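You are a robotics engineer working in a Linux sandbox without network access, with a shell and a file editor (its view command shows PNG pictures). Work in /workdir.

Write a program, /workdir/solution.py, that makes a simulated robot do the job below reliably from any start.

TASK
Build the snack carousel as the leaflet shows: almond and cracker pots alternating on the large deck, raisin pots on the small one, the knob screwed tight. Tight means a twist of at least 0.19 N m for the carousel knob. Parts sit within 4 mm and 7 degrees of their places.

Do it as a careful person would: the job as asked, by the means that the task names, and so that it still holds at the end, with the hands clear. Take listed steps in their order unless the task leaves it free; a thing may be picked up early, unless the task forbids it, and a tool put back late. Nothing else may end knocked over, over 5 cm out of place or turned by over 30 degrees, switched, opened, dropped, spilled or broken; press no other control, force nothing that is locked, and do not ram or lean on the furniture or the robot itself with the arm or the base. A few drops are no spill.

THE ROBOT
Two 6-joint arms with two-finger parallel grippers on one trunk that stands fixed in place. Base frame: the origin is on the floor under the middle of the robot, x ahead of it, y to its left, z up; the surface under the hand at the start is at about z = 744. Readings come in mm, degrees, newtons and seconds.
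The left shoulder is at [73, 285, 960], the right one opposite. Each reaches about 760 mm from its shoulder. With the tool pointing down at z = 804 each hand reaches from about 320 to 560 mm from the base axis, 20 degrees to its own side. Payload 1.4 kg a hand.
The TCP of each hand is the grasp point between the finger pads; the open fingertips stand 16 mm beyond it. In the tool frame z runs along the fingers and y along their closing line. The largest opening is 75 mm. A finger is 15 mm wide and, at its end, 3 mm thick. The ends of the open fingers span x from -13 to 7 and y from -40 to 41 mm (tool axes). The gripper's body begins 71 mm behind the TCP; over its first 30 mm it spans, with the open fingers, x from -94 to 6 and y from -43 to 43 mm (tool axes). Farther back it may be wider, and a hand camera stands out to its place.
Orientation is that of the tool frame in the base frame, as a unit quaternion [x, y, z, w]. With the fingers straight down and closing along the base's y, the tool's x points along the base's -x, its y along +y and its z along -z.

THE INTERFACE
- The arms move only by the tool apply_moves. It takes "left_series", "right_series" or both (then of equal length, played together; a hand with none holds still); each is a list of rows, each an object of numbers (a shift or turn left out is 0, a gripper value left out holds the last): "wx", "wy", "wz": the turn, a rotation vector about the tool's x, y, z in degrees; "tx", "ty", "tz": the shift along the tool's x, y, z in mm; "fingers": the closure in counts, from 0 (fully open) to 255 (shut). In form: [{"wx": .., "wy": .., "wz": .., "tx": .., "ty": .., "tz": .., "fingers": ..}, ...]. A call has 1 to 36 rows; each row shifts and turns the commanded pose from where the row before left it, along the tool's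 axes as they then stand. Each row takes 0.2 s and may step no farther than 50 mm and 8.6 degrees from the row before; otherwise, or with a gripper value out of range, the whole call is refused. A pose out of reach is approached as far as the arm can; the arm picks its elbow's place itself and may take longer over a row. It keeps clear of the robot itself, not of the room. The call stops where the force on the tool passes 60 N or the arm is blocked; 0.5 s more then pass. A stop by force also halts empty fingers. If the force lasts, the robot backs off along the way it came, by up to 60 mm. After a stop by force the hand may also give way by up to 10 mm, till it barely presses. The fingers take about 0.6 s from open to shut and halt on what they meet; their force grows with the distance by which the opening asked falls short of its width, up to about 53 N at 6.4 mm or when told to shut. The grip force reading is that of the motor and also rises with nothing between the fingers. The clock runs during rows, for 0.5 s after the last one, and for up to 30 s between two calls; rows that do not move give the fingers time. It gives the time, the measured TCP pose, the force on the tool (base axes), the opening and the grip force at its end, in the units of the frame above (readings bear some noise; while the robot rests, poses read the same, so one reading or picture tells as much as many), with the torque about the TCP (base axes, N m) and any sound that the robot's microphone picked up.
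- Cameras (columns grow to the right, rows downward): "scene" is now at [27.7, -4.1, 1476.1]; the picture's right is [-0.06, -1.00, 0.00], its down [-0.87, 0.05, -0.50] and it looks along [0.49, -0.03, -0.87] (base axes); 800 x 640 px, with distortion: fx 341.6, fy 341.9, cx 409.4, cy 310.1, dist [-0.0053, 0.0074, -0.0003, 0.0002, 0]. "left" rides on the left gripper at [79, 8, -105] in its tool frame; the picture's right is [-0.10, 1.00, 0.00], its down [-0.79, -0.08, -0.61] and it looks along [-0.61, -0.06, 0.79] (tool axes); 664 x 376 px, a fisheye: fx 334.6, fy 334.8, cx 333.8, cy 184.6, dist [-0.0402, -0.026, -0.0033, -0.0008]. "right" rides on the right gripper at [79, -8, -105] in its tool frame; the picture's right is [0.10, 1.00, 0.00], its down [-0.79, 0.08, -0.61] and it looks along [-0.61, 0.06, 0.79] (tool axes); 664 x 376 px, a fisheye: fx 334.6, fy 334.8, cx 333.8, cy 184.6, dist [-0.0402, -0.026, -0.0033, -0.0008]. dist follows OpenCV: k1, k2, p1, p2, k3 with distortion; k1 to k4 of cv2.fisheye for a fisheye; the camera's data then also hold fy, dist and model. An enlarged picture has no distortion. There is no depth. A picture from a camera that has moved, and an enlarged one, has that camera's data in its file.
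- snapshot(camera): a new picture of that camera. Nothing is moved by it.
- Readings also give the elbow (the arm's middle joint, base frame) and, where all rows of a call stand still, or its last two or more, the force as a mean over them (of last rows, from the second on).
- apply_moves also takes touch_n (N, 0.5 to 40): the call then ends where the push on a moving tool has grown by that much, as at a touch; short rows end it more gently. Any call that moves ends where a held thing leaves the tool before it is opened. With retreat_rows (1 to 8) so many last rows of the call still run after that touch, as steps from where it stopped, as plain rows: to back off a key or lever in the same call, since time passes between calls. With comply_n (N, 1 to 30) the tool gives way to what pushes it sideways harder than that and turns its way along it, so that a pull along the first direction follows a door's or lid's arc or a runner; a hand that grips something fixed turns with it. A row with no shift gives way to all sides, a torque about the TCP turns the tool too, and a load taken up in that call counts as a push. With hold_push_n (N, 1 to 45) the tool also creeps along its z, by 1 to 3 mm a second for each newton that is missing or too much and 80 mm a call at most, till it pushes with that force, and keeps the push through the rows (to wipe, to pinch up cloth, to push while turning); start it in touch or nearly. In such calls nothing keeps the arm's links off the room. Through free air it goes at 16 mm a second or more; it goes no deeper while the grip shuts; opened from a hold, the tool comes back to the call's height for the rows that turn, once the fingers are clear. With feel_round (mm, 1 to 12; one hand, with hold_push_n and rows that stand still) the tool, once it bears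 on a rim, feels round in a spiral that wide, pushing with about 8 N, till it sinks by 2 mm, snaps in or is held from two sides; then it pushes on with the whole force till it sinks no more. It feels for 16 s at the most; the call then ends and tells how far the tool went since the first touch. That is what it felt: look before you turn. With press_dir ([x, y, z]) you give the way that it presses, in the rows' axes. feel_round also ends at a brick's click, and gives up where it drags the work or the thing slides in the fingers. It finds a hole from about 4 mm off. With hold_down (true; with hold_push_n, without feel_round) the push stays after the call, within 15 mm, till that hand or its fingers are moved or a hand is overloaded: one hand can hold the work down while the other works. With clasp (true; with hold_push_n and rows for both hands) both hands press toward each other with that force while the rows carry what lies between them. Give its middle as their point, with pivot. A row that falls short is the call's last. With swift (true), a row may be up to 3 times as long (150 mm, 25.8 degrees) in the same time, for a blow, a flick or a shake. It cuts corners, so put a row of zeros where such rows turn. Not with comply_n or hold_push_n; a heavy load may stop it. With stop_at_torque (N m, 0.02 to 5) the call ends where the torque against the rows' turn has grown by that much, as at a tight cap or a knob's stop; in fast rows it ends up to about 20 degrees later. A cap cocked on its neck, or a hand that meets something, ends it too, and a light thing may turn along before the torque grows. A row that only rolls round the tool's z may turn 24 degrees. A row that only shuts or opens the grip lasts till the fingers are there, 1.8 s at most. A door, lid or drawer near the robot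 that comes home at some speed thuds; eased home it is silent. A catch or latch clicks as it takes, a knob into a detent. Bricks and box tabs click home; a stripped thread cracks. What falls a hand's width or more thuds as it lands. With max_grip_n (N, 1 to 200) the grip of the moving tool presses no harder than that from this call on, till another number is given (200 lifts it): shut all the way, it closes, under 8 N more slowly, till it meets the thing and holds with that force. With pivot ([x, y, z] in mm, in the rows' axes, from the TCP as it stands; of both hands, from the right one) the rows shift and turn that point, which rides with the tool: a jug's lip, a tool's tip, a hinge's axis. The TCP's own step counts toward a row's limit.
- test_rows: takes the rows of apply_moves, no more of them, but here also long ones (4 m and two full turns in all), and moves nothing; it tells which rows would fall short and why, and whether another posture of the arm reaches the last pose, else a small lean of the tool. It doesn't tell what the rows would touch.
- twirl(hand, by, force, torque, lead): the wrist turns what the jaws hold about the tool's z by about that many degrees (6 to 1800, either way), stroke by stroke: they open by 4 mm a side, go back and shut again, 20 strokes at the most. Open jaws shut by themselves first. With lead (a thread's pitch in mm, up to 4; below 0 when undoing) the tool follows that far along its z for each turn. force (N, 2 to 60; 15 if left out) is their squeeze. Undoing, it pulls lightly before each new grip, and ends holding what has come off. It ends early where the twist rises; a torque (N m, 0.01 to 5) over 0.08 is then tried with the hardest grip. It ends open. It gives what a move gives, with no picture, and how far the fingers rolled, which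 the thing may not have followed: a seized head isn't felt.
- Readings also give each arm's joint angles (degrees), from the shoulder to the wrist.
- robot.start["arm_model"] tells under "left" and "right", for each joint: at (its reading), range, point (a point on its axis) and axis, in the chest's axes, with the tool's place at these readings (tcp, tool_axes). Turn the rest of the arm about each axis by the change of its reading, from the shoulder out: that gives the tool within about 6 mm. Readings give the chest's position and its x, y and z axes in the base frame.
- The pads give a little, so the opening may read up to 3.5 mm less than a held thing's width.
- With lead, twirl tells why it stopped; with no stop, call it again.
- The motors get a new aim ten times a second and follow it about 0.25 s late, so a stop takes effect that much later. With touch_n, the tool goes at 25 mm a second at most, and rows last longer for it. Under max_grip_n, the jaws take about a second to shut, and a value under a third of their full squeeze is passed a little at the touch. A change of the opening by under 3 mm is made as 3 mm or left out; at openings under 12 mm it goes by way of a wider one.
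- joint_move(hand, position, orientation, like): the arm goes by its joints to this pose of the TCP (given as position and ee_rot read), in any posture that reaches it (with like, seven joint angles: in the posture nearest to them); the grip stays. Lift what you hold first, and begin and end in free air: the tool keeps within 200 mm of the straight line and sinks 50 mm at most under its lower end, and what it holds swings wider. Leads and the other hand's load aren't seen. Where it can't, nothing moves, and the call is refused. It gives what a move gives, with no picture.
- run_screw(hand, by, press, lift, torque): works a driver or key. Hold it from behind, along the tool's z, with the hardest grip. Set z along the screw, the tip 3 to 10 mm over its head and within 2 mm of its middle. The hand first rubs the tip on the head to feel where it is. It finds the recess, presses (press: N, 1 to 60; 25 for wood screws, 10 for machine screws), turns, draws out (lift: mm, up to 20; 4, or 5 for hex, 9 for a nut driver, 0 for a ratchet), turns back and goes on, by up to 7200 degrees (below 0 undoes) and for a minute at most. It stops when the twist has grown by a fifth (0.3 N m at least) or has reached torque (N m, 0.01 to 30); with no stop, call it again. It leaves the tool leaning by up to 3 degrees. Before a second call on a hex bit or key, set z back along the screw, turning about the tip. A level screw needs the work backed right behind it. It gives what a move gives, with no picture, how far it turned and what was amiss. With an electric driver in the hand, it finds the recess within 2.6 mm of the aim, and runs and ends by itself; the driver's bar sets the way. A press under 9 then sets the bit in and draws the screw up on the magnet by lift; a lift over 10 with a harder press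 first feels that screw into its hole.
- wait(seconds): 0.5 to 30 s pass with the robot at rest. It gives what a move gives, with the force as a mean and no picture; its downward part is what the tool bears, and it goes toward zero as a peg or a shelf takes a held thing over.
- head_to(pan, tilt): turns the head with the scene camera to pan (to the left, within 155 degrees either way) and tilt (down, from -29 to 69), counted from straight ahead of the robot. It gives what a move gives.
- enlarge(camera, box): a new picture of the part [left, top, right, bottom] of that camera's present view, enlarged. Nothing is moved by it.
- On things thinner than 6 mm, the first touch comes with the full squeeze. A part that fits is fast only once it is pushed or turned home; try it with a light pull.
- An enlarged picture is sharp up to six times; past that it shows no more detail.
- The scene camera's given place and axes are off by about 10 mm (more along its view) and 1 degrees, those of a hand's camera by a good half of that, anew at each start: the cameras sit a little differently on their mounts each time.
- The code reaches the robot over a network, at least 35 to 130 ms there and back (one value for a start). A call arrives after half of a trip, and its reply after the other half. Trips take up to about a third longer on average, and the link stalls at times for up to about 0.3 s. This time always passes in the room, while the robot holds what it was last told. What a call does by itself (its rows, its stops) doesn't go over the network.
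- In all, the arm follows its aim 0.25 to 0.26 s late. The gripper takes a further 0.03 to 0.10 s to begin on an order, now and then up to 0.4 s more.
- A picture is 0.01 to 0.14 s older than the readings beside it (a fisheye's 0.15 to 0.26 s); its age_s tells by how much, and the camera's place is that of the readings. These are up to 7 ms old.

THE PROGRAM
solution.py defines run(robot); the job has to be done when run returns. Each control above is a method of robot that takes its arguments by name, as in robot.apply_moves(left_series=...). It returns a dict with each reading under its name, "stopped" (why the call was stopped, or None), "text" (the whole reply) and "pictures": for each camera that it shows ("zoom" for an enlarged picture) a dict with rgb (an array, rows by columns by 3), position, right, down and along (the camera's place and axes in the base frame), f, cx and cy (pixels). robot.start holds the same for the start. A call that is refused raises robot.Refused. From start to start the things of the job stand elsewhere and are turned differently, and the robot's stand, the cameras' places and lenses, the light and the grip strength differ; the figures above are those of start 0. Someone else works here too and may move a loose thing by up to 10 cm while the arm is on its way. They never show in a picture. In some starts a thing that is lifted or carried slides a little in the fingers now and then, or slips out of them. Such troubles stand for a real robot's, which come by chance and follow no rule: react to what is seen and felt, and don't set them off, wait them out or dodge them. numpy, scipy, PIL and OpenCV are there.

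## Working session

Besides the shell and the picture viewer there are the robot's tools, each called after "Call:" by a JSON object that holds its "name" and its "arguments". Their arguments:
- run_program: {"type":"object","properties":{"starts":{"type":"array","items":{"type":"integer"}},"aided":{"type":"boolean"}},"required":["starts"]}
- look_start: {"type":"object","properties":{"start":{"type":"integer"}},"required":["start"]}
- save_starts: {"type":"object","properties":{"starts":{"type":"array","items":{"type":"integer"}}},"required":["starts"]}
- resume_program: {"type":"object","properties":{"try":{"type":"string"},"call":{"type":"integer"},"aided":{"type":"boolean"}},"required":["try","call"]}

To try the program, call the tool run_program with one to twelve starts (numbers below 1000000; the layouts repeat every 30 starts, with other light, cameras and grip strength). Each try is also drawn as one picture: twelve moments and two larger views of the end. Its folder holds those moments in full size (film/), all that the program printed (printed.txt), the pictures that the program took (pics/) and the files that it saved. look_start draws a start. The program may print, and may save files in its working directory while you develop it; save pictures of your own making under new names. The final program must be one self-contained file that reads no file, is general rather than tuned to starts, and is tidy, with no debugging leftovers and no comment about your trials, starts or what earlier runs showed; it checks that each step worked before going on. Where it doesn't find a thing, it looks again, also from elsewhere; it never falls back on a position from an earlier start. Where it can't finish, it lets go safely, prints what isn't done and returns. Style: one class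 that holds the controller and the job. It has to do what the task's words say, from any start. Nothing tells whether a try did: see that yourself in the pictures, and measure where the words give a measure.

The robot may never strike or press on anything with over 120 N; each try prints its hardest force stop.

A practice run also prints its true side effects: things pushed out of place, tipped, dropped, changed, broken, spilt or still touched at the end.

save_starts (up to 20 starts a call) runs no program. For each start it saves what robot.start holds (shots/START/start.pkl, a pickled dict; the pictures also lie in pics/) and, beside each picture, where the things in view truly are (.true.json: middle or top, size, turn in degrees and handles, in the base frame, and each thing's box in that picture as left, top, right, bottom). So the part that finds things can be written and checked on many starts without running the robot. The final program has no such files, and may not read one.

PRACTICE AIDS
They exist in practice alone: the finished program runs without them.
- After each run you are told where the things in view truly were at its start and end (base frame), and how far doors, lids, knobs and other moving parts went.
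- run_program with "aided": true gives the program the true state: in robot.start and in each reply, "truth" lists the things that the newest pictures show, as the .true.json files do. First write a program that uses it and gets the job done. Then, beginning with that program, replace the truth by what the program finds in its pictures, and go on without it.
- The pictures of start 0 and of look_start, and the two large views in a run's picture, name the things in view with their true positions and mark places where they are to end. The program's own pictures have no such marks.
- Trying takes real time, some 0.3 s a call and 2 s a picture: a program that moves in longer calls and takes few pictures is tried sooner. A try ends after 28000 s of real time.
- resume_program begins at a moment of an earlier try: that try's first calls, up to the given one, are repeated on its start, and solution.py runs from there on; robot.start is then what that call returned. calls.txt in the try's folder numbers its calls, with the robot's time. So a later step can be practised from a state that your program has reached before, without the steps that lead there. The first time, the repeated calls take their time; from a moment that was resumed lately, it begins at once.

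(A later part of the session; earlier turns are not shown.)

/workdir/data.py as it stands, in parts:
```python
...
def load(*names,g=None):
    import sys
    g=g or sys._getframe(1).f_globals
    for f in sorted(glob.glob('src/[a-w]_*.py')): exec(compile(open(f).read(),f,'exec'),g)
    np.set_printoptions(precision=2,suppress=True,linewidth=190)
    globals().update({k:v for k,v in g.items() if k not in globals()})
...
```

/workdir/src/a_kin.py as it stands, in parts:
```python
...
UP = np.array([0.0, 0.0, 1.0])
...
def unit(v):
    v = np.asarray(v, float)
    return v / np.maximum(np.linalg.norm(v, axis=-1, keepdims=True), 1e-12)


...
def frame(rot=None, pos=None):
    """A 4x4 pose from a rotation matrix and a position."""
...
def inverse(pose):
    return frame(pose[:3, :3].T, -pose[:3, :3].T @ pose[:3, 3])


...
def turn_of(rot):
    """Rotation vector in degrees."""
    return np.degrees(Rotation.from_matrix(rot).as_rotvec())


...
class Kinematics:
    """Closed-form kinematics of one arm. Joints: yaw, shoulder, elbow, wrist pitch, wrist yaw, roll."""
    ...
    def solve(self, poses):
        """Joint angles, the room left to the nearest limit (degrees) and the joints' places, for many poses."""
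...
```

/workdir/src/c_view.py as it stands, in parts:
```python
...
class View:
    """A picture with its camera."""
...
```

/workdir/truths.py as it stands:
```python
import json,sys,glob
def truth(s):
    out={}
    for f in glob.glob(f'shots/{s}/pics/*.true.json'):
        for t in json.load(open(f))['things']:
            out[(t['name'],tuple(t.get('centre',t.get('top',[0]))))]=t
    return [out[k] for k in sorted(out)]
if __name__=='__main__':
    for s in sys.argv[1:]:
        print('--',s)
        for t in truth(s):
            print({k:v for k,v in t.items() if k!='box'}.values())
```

```bash
cd /workdir; sed -i "s/runs\/00\[67\]_start/runs\/00[678]_start/" data.py; sed -i 's/^for s in sorted(RUNS):/OUT=pickle.load(open("fits.pkl","rb"))\nfor s in map(int,sys.argv[1:]):/' fitall.py; python3 fitall.py 19 21 15 29; sed -i 's/^starts=.*/starts=list(map(int,sys.argv[2:]))/; s/fits2.pkl/'"'+sys.argv[1]+'"'/; s/HG=np.eye(NG)\/1.5\*\*2; bG=-gv\/1.5\*\*2/HG=np.eye(NG)\/0.2**2; bG=-gv\/0.2**2/; s/range(7)/range(5)/' ba.py; python3 ba.py fits3.pkl 19 21 15 29
```

```text
19 scene [-16.1   -1.09   7.68] [ 0.88 -0.86  0.67] foot [463.04 -17.81 833.47] 0.85
21 scene [-8.78  6.14 16.93] [ 1.14 -0.6   0.26] foot [461.42 -19.62 837.03] 0.86
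15 scene [ 3.91  0.9  -7.15] [-0.37 -0.81  0.08] foot [485.68 -60.43 828.6 ] 0.83
29 scene [ -2.4   -7.93 -10.67] [ 0.54  0.77 -0.31] foot [489.1   69.84 838.61] 0.75
0 0.35706639289855957
1 0.24470156710594893
2 0.23969021206721663
3 0.23347478918731213
4 0.21488900482654572
19 [ 0.  -0.3 -0.4] [ 0.2  0.4  0.7 -0.1] [0. 0. 0.] [ 0.5  0.1 -0.3 -0.3] [0. 0. 0.] [-0.25]
21 [-0.5 -0.5  0.6] [ 0.3  0.6  1.1 -0.1] [0. 0. 0.] [ 0.3  0.3  0.2 -0.2] [0. 0. 0.] [-0.29]
15 [ 0.1  0.1 -0.8] [ 0.2  0.8  1.1 -0.1] [0. 0. 0.] [ 0.5  0.4 -0.4 -0.3] [0. 0. 0.] [-0.44]
29 [ 0.1 -0.1  0.3] [ 0.4  0.5  0.6 -0.2] [0. 0. 0.] [ 0.3 -0.   0.8 -0.1] [0. 0. 0.] [-0.32]
almond pot 0 r 0.02; almond pot 0 z0 0.82; almond pot 1 r 0.30; bearing 0 bore -0.19; bearing 0 r 0.15; collar 0 bore -0.19; collar 0 r -0.05; foot 0 r 0.41; foot 0 z1 -0.16; foot 1 r -0.12; foot 1 z0 0.21; foot 1 z1 0.51; foot 2 r 0.12; foot 2 z0 0.23; foot 2 z1 0.46; knob 0 r -0.16; knob 0 z0 0.17; knob 0 z1 -0.07; knob 1 r0 -0.06; knob 1 r1 -0.04; knob 1 r4 -0.11; knob 1 z0 -0.21; knob 2 r0 -0.27; knob 2 r1 -0.08; knob 2 r4 -0.05; knob 2 z0 0.11; knob 2 z1 0.04; knob 3 r -0.29; large deck 0 bore -0.04; large deck 0 r 0.24; large deck 0 z1 -0.21; large deck 1 bore -0.14; large deck 1 r -0.16; large deck 1 z0 0.03; large deck 2 bore 0.13; large deck 2 dist 0.23; large deck 2 r 0.17; large deck 2 z0 0.41; large deck 2 z1 0.30; long spacer 0 bore -0.20; long spacer 0 r -0.03; raisin pot 0 r 0.00; raisin pot 0 z0 0.61; raisin pot 1 r -0.99; short spacer 0 bore -0.22; short spacer 0 r -0.11; small deck 0 bore -0.01; small deck 0 r 0.18; small deck 0 z1 -0.20; small deck 1 bore -0.34; small deck 1 r -0.11; small deck 1 z0 0.12; small deck 2 bore 0.20; small deck 2 dist 0.21; small deck 2 r 0.16; small deck 2 z0 0.23; small deck 2 z1 0.31
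```

```bash
cd /workdir
cat > armfit.py <<'E'
from data import *; load()
OUT=pickle.load(open('fits3.pkl','rb'))
def feats(K,T):
    q,_,J=K.solve(T[None]); q=q[0]; J=J[0]
    side=unit(np.cross(UP,J[0]-K.base)); z=T[:3,2]
    ax=np.array([UP,side,side,side,unit(np.cross(side,z)),z]); pt=np.array([K.base,J[0],J[1],J[2],J[3],J[3]])
    m=[(1.3,(J[0]+J[1])/2,1),(1.0,(J[1]+J[2])/2,2),(0.4,J[2]*0.3+J[3]*0.7,3),(0.4,J[3]+35*z,4),(0.7,J[3]+80*z+10*T[:3,0],5)]
    tau=np.array([sum(np.dot(np.cross(c-pt[i],-9.81*k*UP),ax[i])/1000 for k,c,l in m if l>=i) for i in range(6)])
    tw=np.array([np.r_[np.radians(np.cross(ax[i],T[:3,3]-pt[i])),ax[i]] for i in range(6)])
    return q,tau,tw
def twist(T,Tt): return np.r_[Tt[:3,3]-T[:3,3],turn_of(Tt[:3,:3]@T[:3,:3].T)]
W=np.array([1,1,1,3,3,3.])
for s,o in OUT.items():
    d=pickle.load(open(f'shots/{s}/start.pkl','rb'))
    for h in('right','left'):
        K=Kinematics(h,d['arm_model'][h],np.array(d['chest position'])); Y=[];B={k:[] for k in('tool','off','grav','gain','back','world')}; qp=None; st=np.zeros(6)
        for f,cam,pose,r,sup in o['views']:
            if cam!=h: continue
            p=json.load(open(f[:-4]+'.json')); p['rgb']=np.zeros((2,2,3)); C0=View(p).pose
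            T=frame(Rotation.from_quat(r[h+'_ee_rot']).as_matrix(),r[h+'_position']); Tt=pose@inverse(C0)@T
            q,tau,tw=feats(K,T); Y.append(twist(T,Tt)); R=T[:3,:3]
            B['tool'].append(np.kron(np.eye(2),R.T)); B['off'].append(tw); B['grav'].append((tw*tau[:,None])[1:5]); B['gain'].append(tw*np.radians(q-[0,30,80,70,90,0])[:,None])
            st=np.clip(st+(q-(qp if qp is not None else q))/0.1,-1,1); B['back'].append(tw*st[:,None]); qp=q
            B['world'].append(np.array([np.r_[e,0,0,0] for e in np.eye(3)]+[np.r_[np.radians(np.cross(e,T[:3,3]-[450,0,900])),e] for e in np.eye(3)]))
        Y=np.array(Y); print(s,h,len(Y),'raw sd',Y.std(0))
        for use in (('tool','off'),('tool','off','grav'),('tool','off','gain'),('tool','off','back'),('tool','off','world'),('tool','off','back','grav'),('tool','off','grav','gain','back','world')):
            A=np.concatenate([np.array(B[k]) for k in use],1); A2=(A*W).transpose(0,2,1).reshape(-1,A.shape[1]); y=(Y*W).ravel(); w=np.ones(len(y))
            for i in range(5):
                x=np.linalg.solve(A2.T@(A2*w[:,None])+np.eye(A.shape[1])*0.01,A2.T@(y*w)); w=1/(1+((y-A2@x)/1.5)**2)
            res=(y-A2@x).reshape(-1,6)/W
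            print('    %-32s'%'+'.join(use),1.48*np.median(np.abs(res),0), x if len(use)==4 else '')
E
python3 armfit.py
```

```text
19 right 34 raw sd [2.31 2.95 3.41 0.6  0.67 0.16]
    tool+off                         [1.44 1.93 3.24 0.17 0.15 0.16] 
    tool+off+grav                    [1.39 2.17 0.71 0.18 0.4  0.17] 
    tool+off+gain                    [0.79 1.25 1.1  0.21 0.38 0.38] 
    tool+off+back                    [1.25 2.2  2.69 0.16 0.27 0.19] 
    tool+off+world                   [0.38 0.82 0.5  0.09 0.16 0.16] 
    tool+off+back+grav               [1.26 2.06 0.75 0.2  0.44 0.19] [-2.82  1.83  5.71 -1.23 -0.08 -0.71  0.6  -8.17  8.01 -4.38  0.56  0.7   0.01 -0.01 -0.04  0.05 -0.01 -0.    0.42 -0.75  2.    1.8 ]
    tool+off+grav+gain+back+world    [0.24 0.27 0.21 0.05 0.07 0.07] 
19 left 24 raw sd [3.4  5.76 1.89 0.34 0.46 0.55]
    tool+off                         [0.52 1.05 0.65 0.16 0.3  0.18] 
    tool+off+grav                    [0.46 1.12 0.3  0.11 0.08 0.13] 
    tool+off+gain                    [0.67 0.86 0.43 0.09 0.1  0.12] 
    tool+off+back                    [0.65 0.62 0.51 0.18 0.32 0.06] 
    tool+off+world                   [0.31 0.95 0.48 0.07 0.25 0.16] 
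    tool+off+back+grav               [0.47 0.5  0.34 0.15 0.08 0.06] [ 8.17 -5.36  1.38  0.3  -0.2   1.36  1.35  1.02 -2.13  1.67  2.52 -2.75  0.13  0.03  0.02 -0.    0.08  0.02 -0.04  0.12  0.8   1.68]
    tool+off+grav+gain+back+world    [0.2  0.17 0.2  0.03 0.09 0.05] 
21 right 34 raw sd [1.96 3.92 2.74 0.7  0.42 0.29]
    tool+off                         [1.27 3.61 2.44 0.17 0.24 0.15] 
    tool+off+grav                    [1.04 3.62 0.44 0.12 0.36 0.15] 
    tool+off+gain                    [0.91 1.1  0.53 0.16 0.42 0.3 ] 
    tool+off+back                    [1.14 2.22 1.8  0.15 0.27 0.18] 
    tool+off+world                   [0.29 0.92 0.43 0.15 0.24 0.14] 
    tool+off+back+grav               [1.16 2.22 0.51 0.16 0.39 0.19] [ 2.4  -1.11 -9.95  0.13 -0.03  0.78 -1.38  6.24 -7.    4.29 -2.45 -0.07 -0.25 -0.    0.05 -0.06 -0.07 -0.05 -0.26  0.56 -0.1   0.08]
    tool+off+grav+gain+back+world    [0.27 0.33 0.21 0.05 0.06 0.06] 
21 left 24 raw sd [1.42 2.81 1.62 0.63 0.47 0.58]
    tool+off                         [0.65 1.36 0.76 0.16 0.26 0.16] 
    tool+off+grav                    [0.49 1.26 0.53 0.14 0.16 0.12] 
    tool+off+gain                    [0.65 1.18 0.43 0.09 0.2  0.16] 
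    tool+off+back                    [0.98 0.9  0.7  0.19 0.28 0.08] 
    tool+off+world                   [0.3  1.14 0.39 0.08 0.21 0.16] 
    tool+off+back+grav               [0.59 0.75 0.42 0.15 0.11 0.08] [ 2.89  0.35 -0.18 -0.3  -0.05  1.35  1.27  2.04 -3.18  2.54  3.36  1.62  0.16  0.03  0.02 -0.02  0.05  0.03 -0.09  0.18  0.79  2.24]
    tool+off+grav+gain+back+world    [0.3  0.37 0.32 0.06 0.06 0.06] 
15 right 34 raw sd [3.76 6.4  2.77 0.56 0.52 0.24]
    tool+off                         [0.5  1.14 0.48 0.3  0.24 0.13] 
    tool+off+grav                    [0.31 1.12 0.3  0.3  0.1  0.14] 
    tool+off+gain                    [0.41 0.59 0.46 0.3  0.14 0.12] 
    tool+off+back                    [0.43 0.55 0.43 0.28 0.13 0.06] 
    tool+off+world                   [0.26 0.92 0.5  0.13 0.19 0.15] 
    tool+off+back+grav               [0.33 0.45 0.3  0.3  0.11 0.06] [ 10.54  -0.84 -14.09  -0.17  -0.84   1.19   0.69  -0.74   0.6   -0.08   1.74   0.54  -0.1    0.     0.02  -0.01  -0.04  -0.03   0.06  -0.12   0.85   0.95]
    tool+off+grav+gain+back+world    [0.21 0.38 0.22 0.07 0.09 0.04] 
15 left 24 raw sd [8.42 3.71 2.67 0.66 0.36 0.15]
    tool+off                         [0.8  2.49 1.41 0.13 0.21 0.19] 
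    tool+off+grav                    [0.85 2.27 1.04 0.12 0.3  0.18] 
    tool+off+gain                    [0.58 1.28 1.08 0.05 0.3  0.29] 
    tool+off+back                    [0.66 1.42 1.24 0.09 0.23 0.1 ] 
    tool+off+world                   [0.25 1.21 0.73 0.08 0.17 0.19] 
    tool+off+back+grav               [0.61 1.45 0.79 0.1  0.25 0.11] [  4.03  10.97 -10.59  -0.35   0.19  -4.66   0.33   4.77  -5.08   3.79   0.11   3.76   0.19  -0.04  -0.02  -0.03   0.01   0.01  -0.19   0.26   0.43   2.33]
    tool+off+grav+gain+back+world    [0.26 0.18 0.42 0.04 0.06 0.05] 
29 right 34 raw sd [3.17 4.13 1.8  0.47 0.37 0.13]
    tool+off                         [1.04 2.83 1.08 0.19 0.22 0.18] 
    tool+off+grav                    [0.8  2.6  0.23 0.16 0.21 0.17] 
    tool+off+gain                    [0.55 0.77 0.27 0.16 0.3  0.25] 
    tool+off+back                    [0.76 1.8  0.91 0.15 0.16 0.14] 
    tool+off+world                   [0.22 0.92 0.6  0.11 0.23 0.17] 
    tool+off+back+grav               [0.66 1.66 0.3  0.15 0.22 0.12] [ 5.96 -2.45 -7.03 -0.15 -0.55  1.52 -0.02  3.   -3.09  1.85  0.34 -0.36 -0.21  0.    0.05 -0.01 -0.04 -0.05 -0.12  0.23  0.32  0.16]
    tool+off+grav+gain+back+world    [0.22 0.22 0.19 0.04 0.05 0.05] 
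29 left 24 raw sd [0.53 1.34 0.57 0.59 0.39 0.27]
    tool+off                         [0.9  1.2  0.46 0.26 0.23 0.14] 
    tool+off+grav                    [0.5  1.18 0.33 0.13 0.09 0.12] 
    tool+off+gain                    [0.67 1.03 0.27 0.16 0.14 0.16] 
    tool+off+back                    [0.85 0.71 0.39 0.16 0.25 0.09] 
    tool+off+world                   [0.24 1.02 0.4  0.11 0.19 0.17] 
    tool+off+back+grav               [0.32 0.67 0.25 0.16 0.1  0.09] [-1.09  2.37  7.55 -0.13  0.05 -2.11  0.76  1.07 -1.71  1.56  1.19 -0.29  0.12 -0.   -0.02 -0.02  0.15  0.02 -0.04  0.08  0.83  1.16]
    tool+off+grav+gain+back+world    [0.27 0.25 0.2  0.06 0.07 0.05] 
```

```bash
cd /workdir; python3 - <<'E'
s=open('armfit.py').read()
s=s.replace("for use in (('tool','off'),","for use in (('tool','world','off','grav','back'),) or (('tool','off'),")
s=s.replace("np.eye(A.shape[1])*0.01","np.diag(0.09/np.array([6]*3+[1]*3+[15]*3+[0.3]*3+[2]*6+[0.3,0.3,1,2]+[0.2]*6)**2)").replace("x if len(use)==4 else ''","'\\n     ',*np.split(x.round(2),[6,12,18,22])").replace("'    %-32s'%'+'.join(use),","'   ',").replace("print(s,h,len(Y),'raw sd',Y.std(0))","print(s,h,end='')")
open('armfit.py','w').write(s)
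E
python3 armfit.py
```

```text
19 right    [0.29 0.23 0.23 0.05 0.1  0.06] 
      [-3.12  2.64  1.28 -1.13 -0.03 -0.08] [-16.21   1.42  10.47   0.55  -0.71  -0.03] [ 0.44 -0.54  0.34 -4.31  0.98 -0.1 ] [ 0.09 -0.02  0.86  1.14] [-0.1  -0.01  0.    0.02 -0.03 -0.02]
19 left    [0.22 0.13 0.24 0.07 0.11 0.04] 
      [ 8.15 -6.95 -0.91  0.13 -0.27 -0.22] [ 5.53  3.04 -1.1   0.13 -0.72  0.  ] [ 1.06 -0.1  -0.1   1.86  2.88 -1.46] [ 0.05 -0.1   0.84  1.22] [ 0.11  0.01  0.02 -0.    0.03  0.01]
21 right    [0.28 0.39 0.18 0.06 0.06 0.05] 
      [ 3.14 -1.73 -3.49 -0.01 -0.08  0.29] [17.27 -2.32  1.2   0.03 -0.64  0.02] [-0.82  0.19 -0.28  4.71 -2.33  1.  ] [ 0.07 -0.08  1.01  1.39] [-0.1  -0.02 -0.   -0.01 -0.02  0.  ]
21 left    [0.3  0.4  0.3  0.06 0.08 0.05] 
      [ 2.92 -1.15 -1.95 -0.48 -0.19  0.51] [ 8.46  4.19  0.99  0.06 -0.64 -0.01] [ 0.78 -0.02  0.48  2.15  3.67  1.95] [ 0.04 -0.13  0.98  1.32] [0.13 0.01 0.02 0.   0.05 0.03]
15 right    [0.21 0.37 0.25 0.08 0.07 0.05] 
      [ 10.71  -1.55 -13.83  -0.19  -0.82   0.34] [ 1.4   1.24  8.7  -0.05 -1.14  0.01] [ 0.5   0.36  0.88 -0.39  1.68  1.22] [ 0.06 -0.11  0.95  1.32] [-0.09  0.01  0.01 -0.01 -0.01 -0.02]
15 left    [0.2  0.29 0.42 0.02 0.08 0.04] 
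      [  4.32  13.37 -10.01  -0.45   0.01  -0.47] [14.69  0.95 -4.95 -0.1  -0.14 -0.03] [ 0.05 -0.66  1.28  4.    0.17 -0.75] [ 0.07 -0.36  1.1   0.94] [ 0.13 -0.03 -0.01 -0.01  0.03  0.01]
29 right    [0.25 0.2  0.23 0.04 0.07 0.06] 
      [ 6.23 -3.41 -3.11 -0.25 -0.59  0.33] [10.6  -0.18  5.45  0.11 -0.76  0.03] [ 0.18 -0.14  1.03  1.73  0.51  1.04] [ 0.06 -0.1   0.98  1.17] [-0.1  -0.02  0.01 -0.01 -0.02 -0.02]
29 left    [0.33 0.18 0.18 0.1  0.07 0.06] 
      [-1.    2.99  6.44 -0.27 -0.01 -0.58] [ 7.17  2.77  4.65  0.14 -1.29 -0.01] [ 0.52  0.18  0.93  1.45  1.59 -2.07] [ 0.06 -0.16  0.98  0.91] [ 0.1  -0.02 -0.01 -0.    0.07  0.02]
```

```bash
cd /workdir && ls && wc -l src/*.py && cat src/a_kin.py
```

```text
armfit.py
ba.py
data.py
fitall.py
fits.pkl
fits2.pkl
fits3.pkl
m.png
m2.png
mont.py
pics
runs
shots
solution.py
src
start0
stats.py
t.py
truths.py
  150 src/a_kin.py
  138 src/b_shapes.py
  236 src/c_view.py
   15 src/x1.py
   21 src/x2.py
   26 src/x3.py
   33 src/x_common.py
   24 src/x_view.py
  643 total
from functools import cached_property

import cv2
import numpy as np
from scipy import ndimage, optimize
from scipy.spatial.transform import Rotation

UP = np.array([0.0, 0.0, 1.0])

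# ---------------------------------------------------------------- geometry


def unit(v):
    v = np.asarray(v, float)
    return v / np.maximum(np.linalg.norm(v, axis=-1, keepdims=True), 1e-12)


def norm(v):
    return np.linalg.norm(v, axis=-1)


def frame(rot=None, pos=None):
    """A 4x4 pose from a rotation matrix and a position."""
    pose = np.eye(4)
    if rot is not None:
        pose[:3, :3] = rot
    if pos is not None:
        pose[:3, 3] = pos
    return pose


def inverse(pose):
    return frame(pose[:3, :3].T, -pose[:3, :3].T @ pose[:3, 3])


def carry(pose, points):
    return np.asarray(points) @ pose[:3, :3].T + pose[:3, 3]


def spin(axis, degrees):
    return Rotation.from_rotvec(unit(axis) * np.radians(degrees)).as_matrix()


def turn_of(rot):
    """Rotation vector in degrees."""
    return np.degrees(Rotation.from_matrix(rot).as_rotvec())


def turn_about(point, rot):
    return frame(rot, point - rot @ point)


def shifted(pose, by):
    return frame(pose[:3, :3], pose[:3, 3] + by)


def angle_between(a, b):
    return np.degrees(np.arccos(np.clip(np.sum(unit(a) * unit(b), -1), -1, 1)))


def aligning(a, b):
    """The shortest rotation that takes direction a to direction b."""
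    axis = np.cross(unit(a), unit(b))
    if norm(axis) < 1e-9:
        return np.eye(3) if np.dot(a, b) > 0 else spin(across(a)[0], 180)
    return spin(axis, angle_between(a, b))


def across(axis):
    """Two unit vectors square to the axis and to each other."""
    first = unit(np.cross([0, 1.0, 0] if abs(axis[1]) < 0.9 else [0, 0, 1.0], axis))
    return first, np.cross(axis, first)


def blend(a, b, share):
    turn = Rotation.from_matrix(a[:3, :3].T @ b[:3, :3]).as_rotvec()
    return frame(a[:3, :3] @ Rotation.from_rotvec(turn * share).as_matrix(),
                 a[:3, 3] + share * (b[:3, 3] - a[:3, 3]))


def line_of_poses(a, b, step, step_degrees):
    count = max(norm(b[:3, 3] - a[:3, 3]) / step,
                norm(turn_of(a[:3, :3].T @ b[:3, :3])) / step_degrees)
    count = max(1, int(np.ceil(count - 1e-6)))
    return [blend(a, b, (i + 1) / count) for i in range(count)]


# -------------------------------------------------------------- kinematics


class Kinematics:
    """Closed-form kinematics of one arm. Joints: yaw, shoulder, elbow, wrist pitch, wrist yaw, roll."""

    def __init__(self, side, model, chest):
        point, axis = np.array(model["point"]) + chest, np.array(model["axis"])
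        at = model["at"]
        self.sign = 1.0 if side == "right" else -1.0
        self.limits = np.delete(np.array(model["range"]), 2, axis=0)
        self.base = np.append(point[0, :2], point[1, 2])
        self.shoulder = norm(point[1] - self.base)
        self.upper = norm(point[3] - point[1])
        self.fore = norm(point[4] - point[3])
        self.bend = np.radians(at[3] - angle_between(point[3] - point[1], point[4] - point[3]))
        wrist = point[5] + axis[5] * np.dot(point[6] - point[5], axis[5])
        self.link = norm(wrist - point[4])
        self.wrist_in_tool = np.array(model["tool_axes"]) @ (wrist - chest - model["tcp"])

    def solve(self, poses):
        """Joint angles, the room left to the nearest limit (degrees) and the joints' places, for many poses."""
        rot, z = poses[:, :3, :3], poses[:, :3, 2]
        wrist = poses[:, :3, 3] + rot @ self.wrist_in_tool
        yaw = np.arctan2(wrist[:, 1] - self.base[1], wrist[:, 0] - self.base[0])
        out = np.stack([np.cos(yaw), np.sin(yaw), 0 * yaw], 1)
        side = np.cross(UP, out)
        sideways = np.sum(z * side, 1)
        link = unit(z - sideways[:, None] * side)
        pitch = np.arctan2(np.sum(link * out, 1), link[:, 2]) % (2 * np.pi)
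        knuckle = wrist - self.link * link
        shoulder = self.base + self.shoulder * out
        ahead, high = np.sum((knuckle - shoulder) * out, 1), knuckle[:, 2] - self.base[2]
        cosine = (ahead ** 2 + high ** 2 - self.upper ** 2 - self.fore ** 2) / (2 * self.upper * self.fore)
        fold = np.arccos(np.clip(cosine, -1, 1))
        lift = np.arctan2(ahead, high) - np.arctan2(self.fore * np.sin(fold), self.upper + self.fore * np.cos(fold))
        rest_x = np.cross(side, link)
        roll = np.arctan2(np.sum(np.cross(rest_x, rot[:, :, 0]) * z, 1), np.sum(rest_x * rot[:, :, 0], 1))
        joints = np.degrees(np.stack([
            self.sign * yaw, lift, fold + self.bend, pitch - lift - fold - self.bend,
            np.pi / 2 - self.sign * np.arcsin(np.clip(sideways, -1, 1)), self.sign * roll], 1))
        room = np.minimum(joints - self.limits[:, 0], self.limits[:, 1] - joints).min(1)
        room = np.minimum(room, np.degrees(fold) - 12 - 300 * np.maximum(cosine - 1, 0))
        elbow = shoulder + self.upper * (np.sin(lift)[:, None] * out + np.cos(lift)[:, None] * UP)
        return joints, room, np.stack([shoulder, elbow, knuckle, wrist], 1)

    def pose(self, joints):
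        yaw, lift, fold, pitch, swing, roll = np.radians(joints)
        out = np.array([np.cos(yaw), self.sign * np.sin(yaw), 0])
        side = np.cross(UP, out)

        def ray(angle):
            return np.sin(angle) * out + np.cos(angle) * UP

        link = ray(lift + fold + pitch)
        wrist = (self.base + self.shoulder * out + self.upper * ray(lift)
                 + self.fore * ray(lift + fold - self.bend) + self.link * link)
        z = np.sin(swing) * link + self.sign * np.cos(swing) * side
        x = spin(z, self.sign * np.degrees(roll)) @ np.cross(side, link)
        rot = np.stack([x, np.cross(z, x), z], 1)
        return frame(rot, wrist - rot @ self.wrist_in_tool)
```

```bash
cd /workdir && cat src/b_shapes.py src/c_view.py
```

```text
# ------------------------------------------------------------------- parts
# Every part is a set of drums (x, y, bottom, top, radius below, radius above, bore), in mm at scale 1.

POTS = ("almond pot", "cracker pot", "raisin pot")
DECKS = ("large deck", "small deck")
WASHERS = ("bearing", "long spacer", "short spacer", "collar")


def ring_of(count, distance, drum):
    angles = 2 * np.pi * np.arange(count) / count
    return [(distance * np.cos(a), distance * np.sin(a), *drum) for a in angles]


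LARGE_POT = [(0, 0, 48, 60, 24, 24, 0), (0, 0, 0, 48, 23.2, 23.2, 0)]
DRUMS = {kind: np.array(drums, float) for kind, drums in {
    "almond pot": LARGE_POT,
    "cracker pot": LARGE_POT,
    "raisin pot": [(0, 0, 34.2, 46, 20, 20, 0), (0, 0, 0, 34.2, 19, 19, 0)],
    "bearing": [(0, 0, 0, 12, 23.9, 23.9, 5.3)],
    "long spacer": [(0, 0, 0, 40, 12, 12, 5.3)],
    "short spacer": [(0, 0, 0, 18, 12, 12, 5.3)],
    "collar": [(0, 0, 0, 9.4, 14.3, 14.3, 5.35)],
    "knob": [(0, 0, 19.5, 34, 19, 19, 0), (0, 0, 34, 40, 19, 13, 0), (0, 0, 14, 19.5, 12.5, 19, 0),
             (0, 0, 0, 14, 11, 11, 4.3)],
    "large deck": [(0, 0, 0, 7.4, 101, 101, 5.35), (0, 0, 7.9, 38, 15, 15, 5.35),
                   *ring_of(6, 70, (7.8, 13.8, 28.55, 28.55, 25.45))],
    "small deck": [(0, 0, 0, 7.4, 78, 78, 5.35), (0, 0, 7.9, 34, 15, 15, 5.35),
                   *ring_of(3, 50, (7.8, 13.8, 24.55, 24.55, 21.45))],
    "foot": [(0, 0, 0, 20, 75, 75, 0), (0, 0, 20, 172, 5, 5, 0), (0, 0, 172, 184, 4, 4, 0)],
}.items()}
TOP, BOTTOM, BORE_TOP, BORE_BOTTOM, FLANK = range(5)


class Part:
    """A part at a pose; its origin is the middle of its underside, its z the axis."""

    def __init__(self, kind, pose, scale):
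        self.kind, self.pose, self.scale = kind, pose, scale

    @classmethod
    def around(cls, kind, middle, axis, scale):
        part = cls(kind, frame(aligning(UP, axis), middle), scale)
        return part.at(shifted(part.pose, -part.axis * part.height / 2))

    def at(self, pose):
        return Part(self.kind, pose, self.scale)

    @property
    def drums(self):
        return DRUMS[self.kind] * self.scale

    @property
    def height(self):
        return self.drums[:, 3].max()

    @property
    def radius(self):
        return self.drums[0, 4]

    @property
    def axis(self):
        return self.pose[:3, 2]

    @property
    def middle(self):
        return self.on_axis(self.height / 2)

    @property
    def top(self):
        return self.on_axis(self.height)

    @property
    def tilt(self):
        return angle_between(self.axis, UP)

    @property
    def lowest(self):
        """Height of the lowest point."""
        drums, upright = self.drums, self.axis[2]
        return self.pose[2, 3] + (drums[:, 2:4] * upright - drums[:, 4:6] * np.sqrt(max(0, 1 - upright ** 2))).min()

    def on_axis(self, height):
        return self.pose[:3, 3] + height * self.axis

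    def distance(self, points):
        """Signed distance of points from the part's surface."""
        local = carry(inverse(self.pose), points)[..., None, :]
        drums = self.drums
        radial = norm(local[..., :2] - drums[:, :2]) - drums[:, 4:6].mean(1)
        axial = np.maximum(drums[:, 2] - local[..., 2], local[..., 2] - drums[:, 3])
        outside = np.hypot(np.maximum(radial, 0), np.maximum(axial, 0))
        return (outside + np.minimum(np.maximum(radial, axial), 0)).min(-1)

    def hides(self, points, eye, margin=-0.08):
        """Which points (in the part's own frame, as is the eye) lie behind it."""
        x, y, z0, z1, r0, r1, bore = self.drums.T
        way = eye - points
        rise = np.where(np.abs(way[:, 2:]) < 1e-6, 1e-6, way[:, 2:])
        ends = np.stack([(z0 - margin - points[:, 2:]) / rise, (z1 + margin - points[:, 2:]) / rise])
        first, last = np.maximum(ends.min(0), 0), np.minimum(ends.max(0), 1)
        px, py, dx, dy = points[:, :1] - x, points[:, 1:2] - y, way[:, :1], way[:, 1:2]
        nearest = np.clip(-(px * dx + py * dy) / (dx * dx + dy * dy + 1e-9), first, last)
        t = np.stack([first, last, nearest])
        radial = np.hypot(px + t * dx, py + t * dy)
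        wall = r0 + (r1 - r0) * (points[:, 2:] + t * rise - z0) / (z1 - z0) + margin
        return ((first < last) & (radial < wall).any(0) & (radial[:2].max(0) > bore - margin)).any(1)

    def outline(self, eye, spacing):
        """Visible edge points and their tangents in the part's own frame, each with (drum, edge, is a crease)."""
        eye = carry(inverse(self.pose), eye)
        points, tangents, tags = [], [], []
        for index, (x, y, z0, z1, r0, r1, bore) in enumerate(self.drums):
            bearing = np.arctan2(eye[1] - y, eye[0] - x)
            grazing = (r0 + (r1 - r0) * (eye[2] - z0) / (z1 - z0)) / max(np.hypot(eye[0] - x, eye[1] - y), 1e-6)
            for edge, z, r in ((TOP, z1, r1), (BOTTOM, z0, r0), (BORE_TOP, z1, bore), (BORE_BOTTOM, z0, bore)):
                face_seen = eye[2] > z if edge in (TOP, BORE_TOP) else eye[2] < z
                if r == 0 or (edge >= BORE_TOP and not face_seen and bore < z1 - z0):
                    continue
                count = int(np.clip(2 * np.pi * r / spacing, 14, 120))
                a = 2 * np.pi * np.arange(count) / count
                out = np.stack([np.cos(a), np.sin(a), 0 * a], 1)
                wall_seen = np.cos(a - bearing) > grazing
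                points.append([x, y, z] + r * out)
                tangents.append(out[:, [1, 0, 2]] * [-1, 1, 0])
                tags.append(np.stack([0 * a + index, 0 * a + edge, (wall_seen != (edge >= BORE_TOP)) == face_seen], 1))
            if abs(grazing) < 0.97:
                count = max(2, int((z1 - z0) * np.hypot(*unit(eye)[:2]) / spacing))
                for a in bearing + np.arccos(grazing) * np.array([-1, 1]):
                    out = np.array([np.cos(a), np.sin(a), 0])
                    along = (r1 - r0) * out + (z1 - z0) * UP
                    points.append([x, y, z0] + r0 * out + ((np.arange(count) + 0.5) / count)[:, None] * along)
                    tangents.append(np.tile(unit(along), (count, 1)))
                    tags.append(np.tile([index, FLANK, 0], (count, 1)))
        points, tangents, tags = np.vstack(points), np.vstack(tangents), np.vstack(tags).astype(int)
        seen = ~self.hides(points, eye)
        return points[seen], tangents[seen], tags[seen]


# ---------------------------------------------------------------- pictures


def sample(image, pixels):
    grid = np.asarray(pixels, np.float32).reshape(len(pixels), -1, 2)
    values = cv2.remap(image, grid, None, cv2.INTER_LINEAR, borderMode=cv2.BORDER_REPLICATE)
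    return values.reshape(pixels.shape[:-1] + image.shape[2:])


class View:
    """A picture with its camera."""

    def __init__(self, picture):
        self.rgb = picture["rgb"]
        axes = np.stack([picture["right"], picture["down"], picture["along"]], 1)
        self.pose = frame(Rotation.from_matrix(axes).as_matrix(), picture["position"])
        self.focal = np.array([picture["f"], picture.get("fy", picture["f"])], float)
        self.middle = np.array([picture["cx"], picture["cy"]], float)
        self.fisheye = picture.get("model") == "fisheye"
        self.dist = np.array(picture.get("dist", np.zeros(5)), float)
        self.size = np.array(self.rgb.shape[1::-1])
        self.blocked = np.zeros(self.rgb.shape[:2], np.uint8)

    @property
    def eye(self):
        return self.pose[:3, 3]

    @cached_property
    def tones(self):
        """Brightness and two colour differences, the latter stressed so that shadows count less."""
        smooth = cv2.GaussianBlur(self.rgb.astype(np.float32), (0, 0), 0.8)
        return smooth @ np.array([[1 / 3, 1, 0.4], [1 / 3, -1, 0.4], [1 / 3, 0, -0.8]], np.float32)

    @cached_property
    def grain(self):
        """Edge strength (0 to 1) times the cosine and sine of twice the edge normal's direction."""
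        dx, dy = (cv2.Sobel(self.tones, cv2.CV_32F, i, 1 - i, scale=1 / 8) for i in (1, 0))
        grain = np.dstack([np.sum(dx * dx - dy * dy, 2), np.sum(2 * dx * dy, 2)])
        grain = cv2.GaussianBlur(grain, (0, 0), 1.2) / (self.tones[..., :1] + 25) ** 2
        return grain / (norm(grain)[..., None] + 0.03 ** 2)

    def project(self, points, pose=None):
        pose = self.pose if pose is None else pose
        local = (np.asarray(points, float) - pose[:3, 3]) @ pose[:3, :3]
        k = self.dist
        if self.fisheye:
            radius = np.maximum(np.hypot(local[..., 0], local[..., 1]), 1e-9)
            t = np.minimum(np.arctan2(radius, local[..., 2]), 1.3)
            flat = local[..., :2] * (t * np.polyval([*k[::-1], 1], t * t) / radius)[..., None]
        else:
            flat = local[..., :2] / np.maximum(local[..., 2:], 1.0)
            if k.any():
                r2 = np.sum(flat ** 2, -1, keepdims=True)
                flat = flat * (1 + k[0] * r2 + k[1] * r2 ** 2 + 2 * (flat @ k[[3, 2]])[..., None]) + r2 * k[[3, 2]]
        return flat * self.focal + self.middle

    def rays(self, pixels):
        flat = (np.asarray(pixels, float) - self.middle) / self.focal
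        if self.fisheye:
            bent = t = np.maximum(norm(flat), 1e-9)
            for _ in range(8):
                t = bent / np.polyval([*self.dist[::-1], 1], np.minimum(t * t, 1.7))
            flat = flat * (np.tan(np.minimum(t, 1.4)) / bent)[..., None]
        return unit(np.concatenate([flat, np.ones_like(flat[..., :1])], -1)) @ self.pose[:3, :3].T

    def at_height(self, pixels, z):
        rays = self.rays(pixels)
        return self.eye + rays * (z - self.eye[2]) / rays[..., 2:]

    def pixels_per_mm(self, point):
        return self.focal[0] / norm(point - self.eye)

    def shows(self, points, border=3):
        """Which points lie in the picture and clear of the robot."""
        pixels = self.project(points)
        inside = np.all((pixels >= border) & (pixels < self.size - 1 - border), -1)
        if self.fisheye:
            inside &= norm(pixels - self.middle) < 0.9 * self.focal[0]
        index = np.clip(np.round(pixels), 0, self.size - 1).astype(int)
        return inside & (self.blocked[index[..., 1], index[..., 0]] == 0)


class Edges:
    """A part's outline in one view, each point paired with the nearest edge in the picture."""

    def __init__(self, view, part, reach, others=(), spacing=None):
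        self.view = view
        spacing = spacing or max(1.2, 4 / view.pixels_per_mm(part.middle))
        local, tangents, tags = part.outline(view.eye, spacing)
        self.total = len(local)
        points = carry(part.pose, local)
        seen = view.shows(points)
        for other in in_front_of(part, others, view.eye):
            back = inverse(other.pose)
            seen &= ~other.hides(carry(back, points), carry(back, view.eye), 0.8)
        self.local, self.tags, points = local[seen], tags[seen], points[seen]
        pixels = view.project(points)
        along = unit(view.project(points + 0.1 * tangents[seen] @ part.pose[:3, :3].T) - pixels)
        self.normals = along[:, ::-1] * [1, -1]
        self.offsets, self.contrast = self.search(pixels, along, reach) if len(points) else (np.zeros(0),) * 2
        self.targets = pixels + self.offsets[:, None] * self.normals
        self.trust = edge_trust(part.kind, self.tags)
        self.weights = self.trust * np.clip(self.contrast / 0.05 - 0.2, 0, 1)

    def search(self, pixels, along, reach):
        steps = np.arange(-np.ceil(reach) - 2, np.ceil(reach) + 2.1, 0.5)
        line = pixels[:, None] + steps[:, None] * self.normals[:, None]
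        profile = sum(sample(self.view.tones, line + k * along[:, None]) for k in (-1.5, 0, 1.5)) / 3
        slope = norm(profile[:, 3:] - profile[:, :-3]) / 1.5
        steps = (steps[3:] + steps[:-3]) / 2
        contrast = slope / (profile[:, :, 0].mean(1, keepdims=True) + 25)
        peak = (slope[:, 1:-1] >= slope[:, :-2]) & (slope[:, 1:-1] > slope[:, 2:])
        merit = (contrast / (contrast + 0.08) * np.exp(-0.5 * (steps / reach) ** 2))[:, 1:-1] * peak
        row, best = np.arange(len(pixels)), merit.argmax(1) + 1
        before, here, after = (slope[row, best + k] for k in (-1, 0, 1))
        fine = np.clip(0.5 * (after - before) / np.maximum(2 * here - before - after, 1e-6), -1, 1)
        return steps[best] + 0.5 * fine, contrast[row, best] * peak.any(1)

    def misses(self, pose, camera=None):
        """How far, in pixels, the outline lies from its edges with the part and the camera at these poses."""
        return np.sum((self.view.project(carry(pose, self.local), camera) - self.targets) * self.normals, 1)

    def support(self, tolerance=1.2):
        """The share of the outline that lies on an edge."""
        return np.sum(self.weights * np.exp(-0.5 * (self.offsets / tolerance) ** 2)) / (self.trust.sum() + 4)


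def edge_trust(kind, tags):
    """Glass, bright metal and the creases of plain parts show poor edges."""
    drum, edge, crease = tags.T
    trust = np.where(crease & (edge < BORE_TOP), 0.4, 1.0)
    if kind in POTS:
        trust[drum == 1] *= 0.2
    elif kind == "bearing":
        trust = np.where((edge == BOTTOM) | (edge == FLANK), 0.2, 1.0)
    elif kind == "knob":
        trust[crease == 1] = 0.15
    elif kind in DECKS:
        trust[(drum > 1) & (crease == 1)] = 0
        trust[drum < 2] *= 0.5
    return trust


def in_front_of(part, others, eye):
    def spread(thing):
        return np.degrees(np.hypot(thing.radius, thing.height / 2) / norm(thing.middle - eye))

    return [other for other in others if other is not part
            and angle_between(other.middle - eye, part.middle - eye) < spread(other) + spread(part)]


def nudge(about, values):
    """The motion that turns about a point by a rotation vector (degrees) and then shifts."""
    return shifted(turn_about(about, cv2.Rodrigues(np.radians(values[3:6]))[0]), values[:3])


def robust_fit(misses, weights, start, spread, tolerance, rounds=3):
    """Gauss-Newton with outliers held down; each value is drawn to zero as its spread says."""
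    values, spread = np.array(start, float), np.array(spread, float)
    free = np.flatnonzero(spread > 0)
    for _ in range(rounds):
        miss = misses(values)
        slopes = np.stack([(misses(values + 0.01 * np.eye(len(values))[i]) - miss) / 0.01 for i in free], 1)
        step = np.zeros(len(free))
        for _ in range(4):
            w = weights / (1 + ((miss + slopes @ step) / tolerance) ** 2) ** 2 / max(tolerance, 1) ** 2
            information = slopes.T @ (slopes * w[:, None]) + np.diag(spread[free] ** -2)
            step = -np.linalg.solve(information, slopes.T @ (w * miss) + values[free] / spread[free] ** 2)
        values[free] += step
    return values, information


def fit_part(part, views, spread, reaches, others=()):
    """The part moved onto its edges; spread tells how freely it may shift (mm) and turn (degrees)."""
    others = [other for other in others if other is not part]
    values, about = np.zeros(6), part.middle
    for reach in reaches:
        found = [Edges(view, part.at(nudge(about, values) @ part.pose), reach, others) for view in views]

        def misses(v):
            pose = nudge(about, v) @ part.pose
            return np.concatenate([edges.misses(pose) for edges in found])

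        values, _ = robust_fit(misses, np.concatenate([edges.weights for edges in found]), values, spread,
                               0.6 * reach, 1)
    return part.at(nudge(about, values) @ part.pose)


def fit_camera(views, parts, spread, reaches, others=()):
    """Moves the camera of these views till the parts lie on their edges; gives how well that fixes it."""
    start, values = views[0].pose, np.zeros(6)
    for reach in reaches:
        found = [(part, Edges(view, part, reach, [*parts, *others])) for view in views for part in parts]
        found = [(part, edges) for part, edges in found if len(edges.local)]
        if not found:
            return np.zeros((6, 6))

        def misses(v):
            camera = nudge(start[:3, 3], v) @ start
            return np.concatenate([edges.misses(part.pose, camera) for part, edges in found])

        values, information = robust_fit(misses, np.concatenate([edges.weights for _, edges in found]), values,
                                         spread, 0.6 * reach, 1)
        for view in views:
            view.pose = nudge(start[:3, 3], values) @ start
    return information


def doubled(normals):
    return np.stack([normals[..., 0] ** 2 - normals[..., 1] ** 2, 2 * normals[..., 0] * normals[..., 1]], -1)


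def swing_camera(view, parts, degrees, count=1):
    """The camera poses, turned by up to so many degrees, at which the parts' outlines meet edges best."""
    found = [(part, Edges(view, part, 1, parts, 7 / view.pixels_per_mm(part.middle))) for part in parts]
    points = np.vstack([carry(part.pose, edges.local[edges.trust > 0.45]) for part, edges in found])
    wanted = doubled(np.vstack([edges.normals[edges.trust > 0.45] for _, edges in found]))
    if not len(points):
        return [view.pose]
    step = max(0.5, degrees / 12)
    grain = cv2.GaussianBlur(view.grain * (view.blocked == 0)[..., None], (0, 0), np.radians(step) * view.focal[0] / 2)
    steps = np.arange(-degrees, degrees + 1e-3, step)
    turns = np.stack(np.meshgrid(steps, steps, steps[::2]), -1).reshape(-1, 3)
    turns = turns[norm(turns) <= degrees * 1.01] @ view.pose[:3, :3].T
    pixels = view.project(points)
    slopes = np.stack([view.project(points, nudge(view.eye, np.eye(6)[3 + i]) @ view.pose) - pixels for i in range(3)])
    scores = np.concatenate([np.einsum("tpk,pk->t", sample(grain, pixels + np.tensordot(chunk, slopes, 1)), wanted)
                             for chunk in np.array_split(turns, 8)])
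    poses = []
    for _ in range(count):
        turn = turns[scores.argmax()]
        poses.append(nudge(view.eye, np.r_[0, 0, 0, turn]) @ view.pose)
        scores[norm(turns - turn) < 2.5] = -np.inf
    return poses
```

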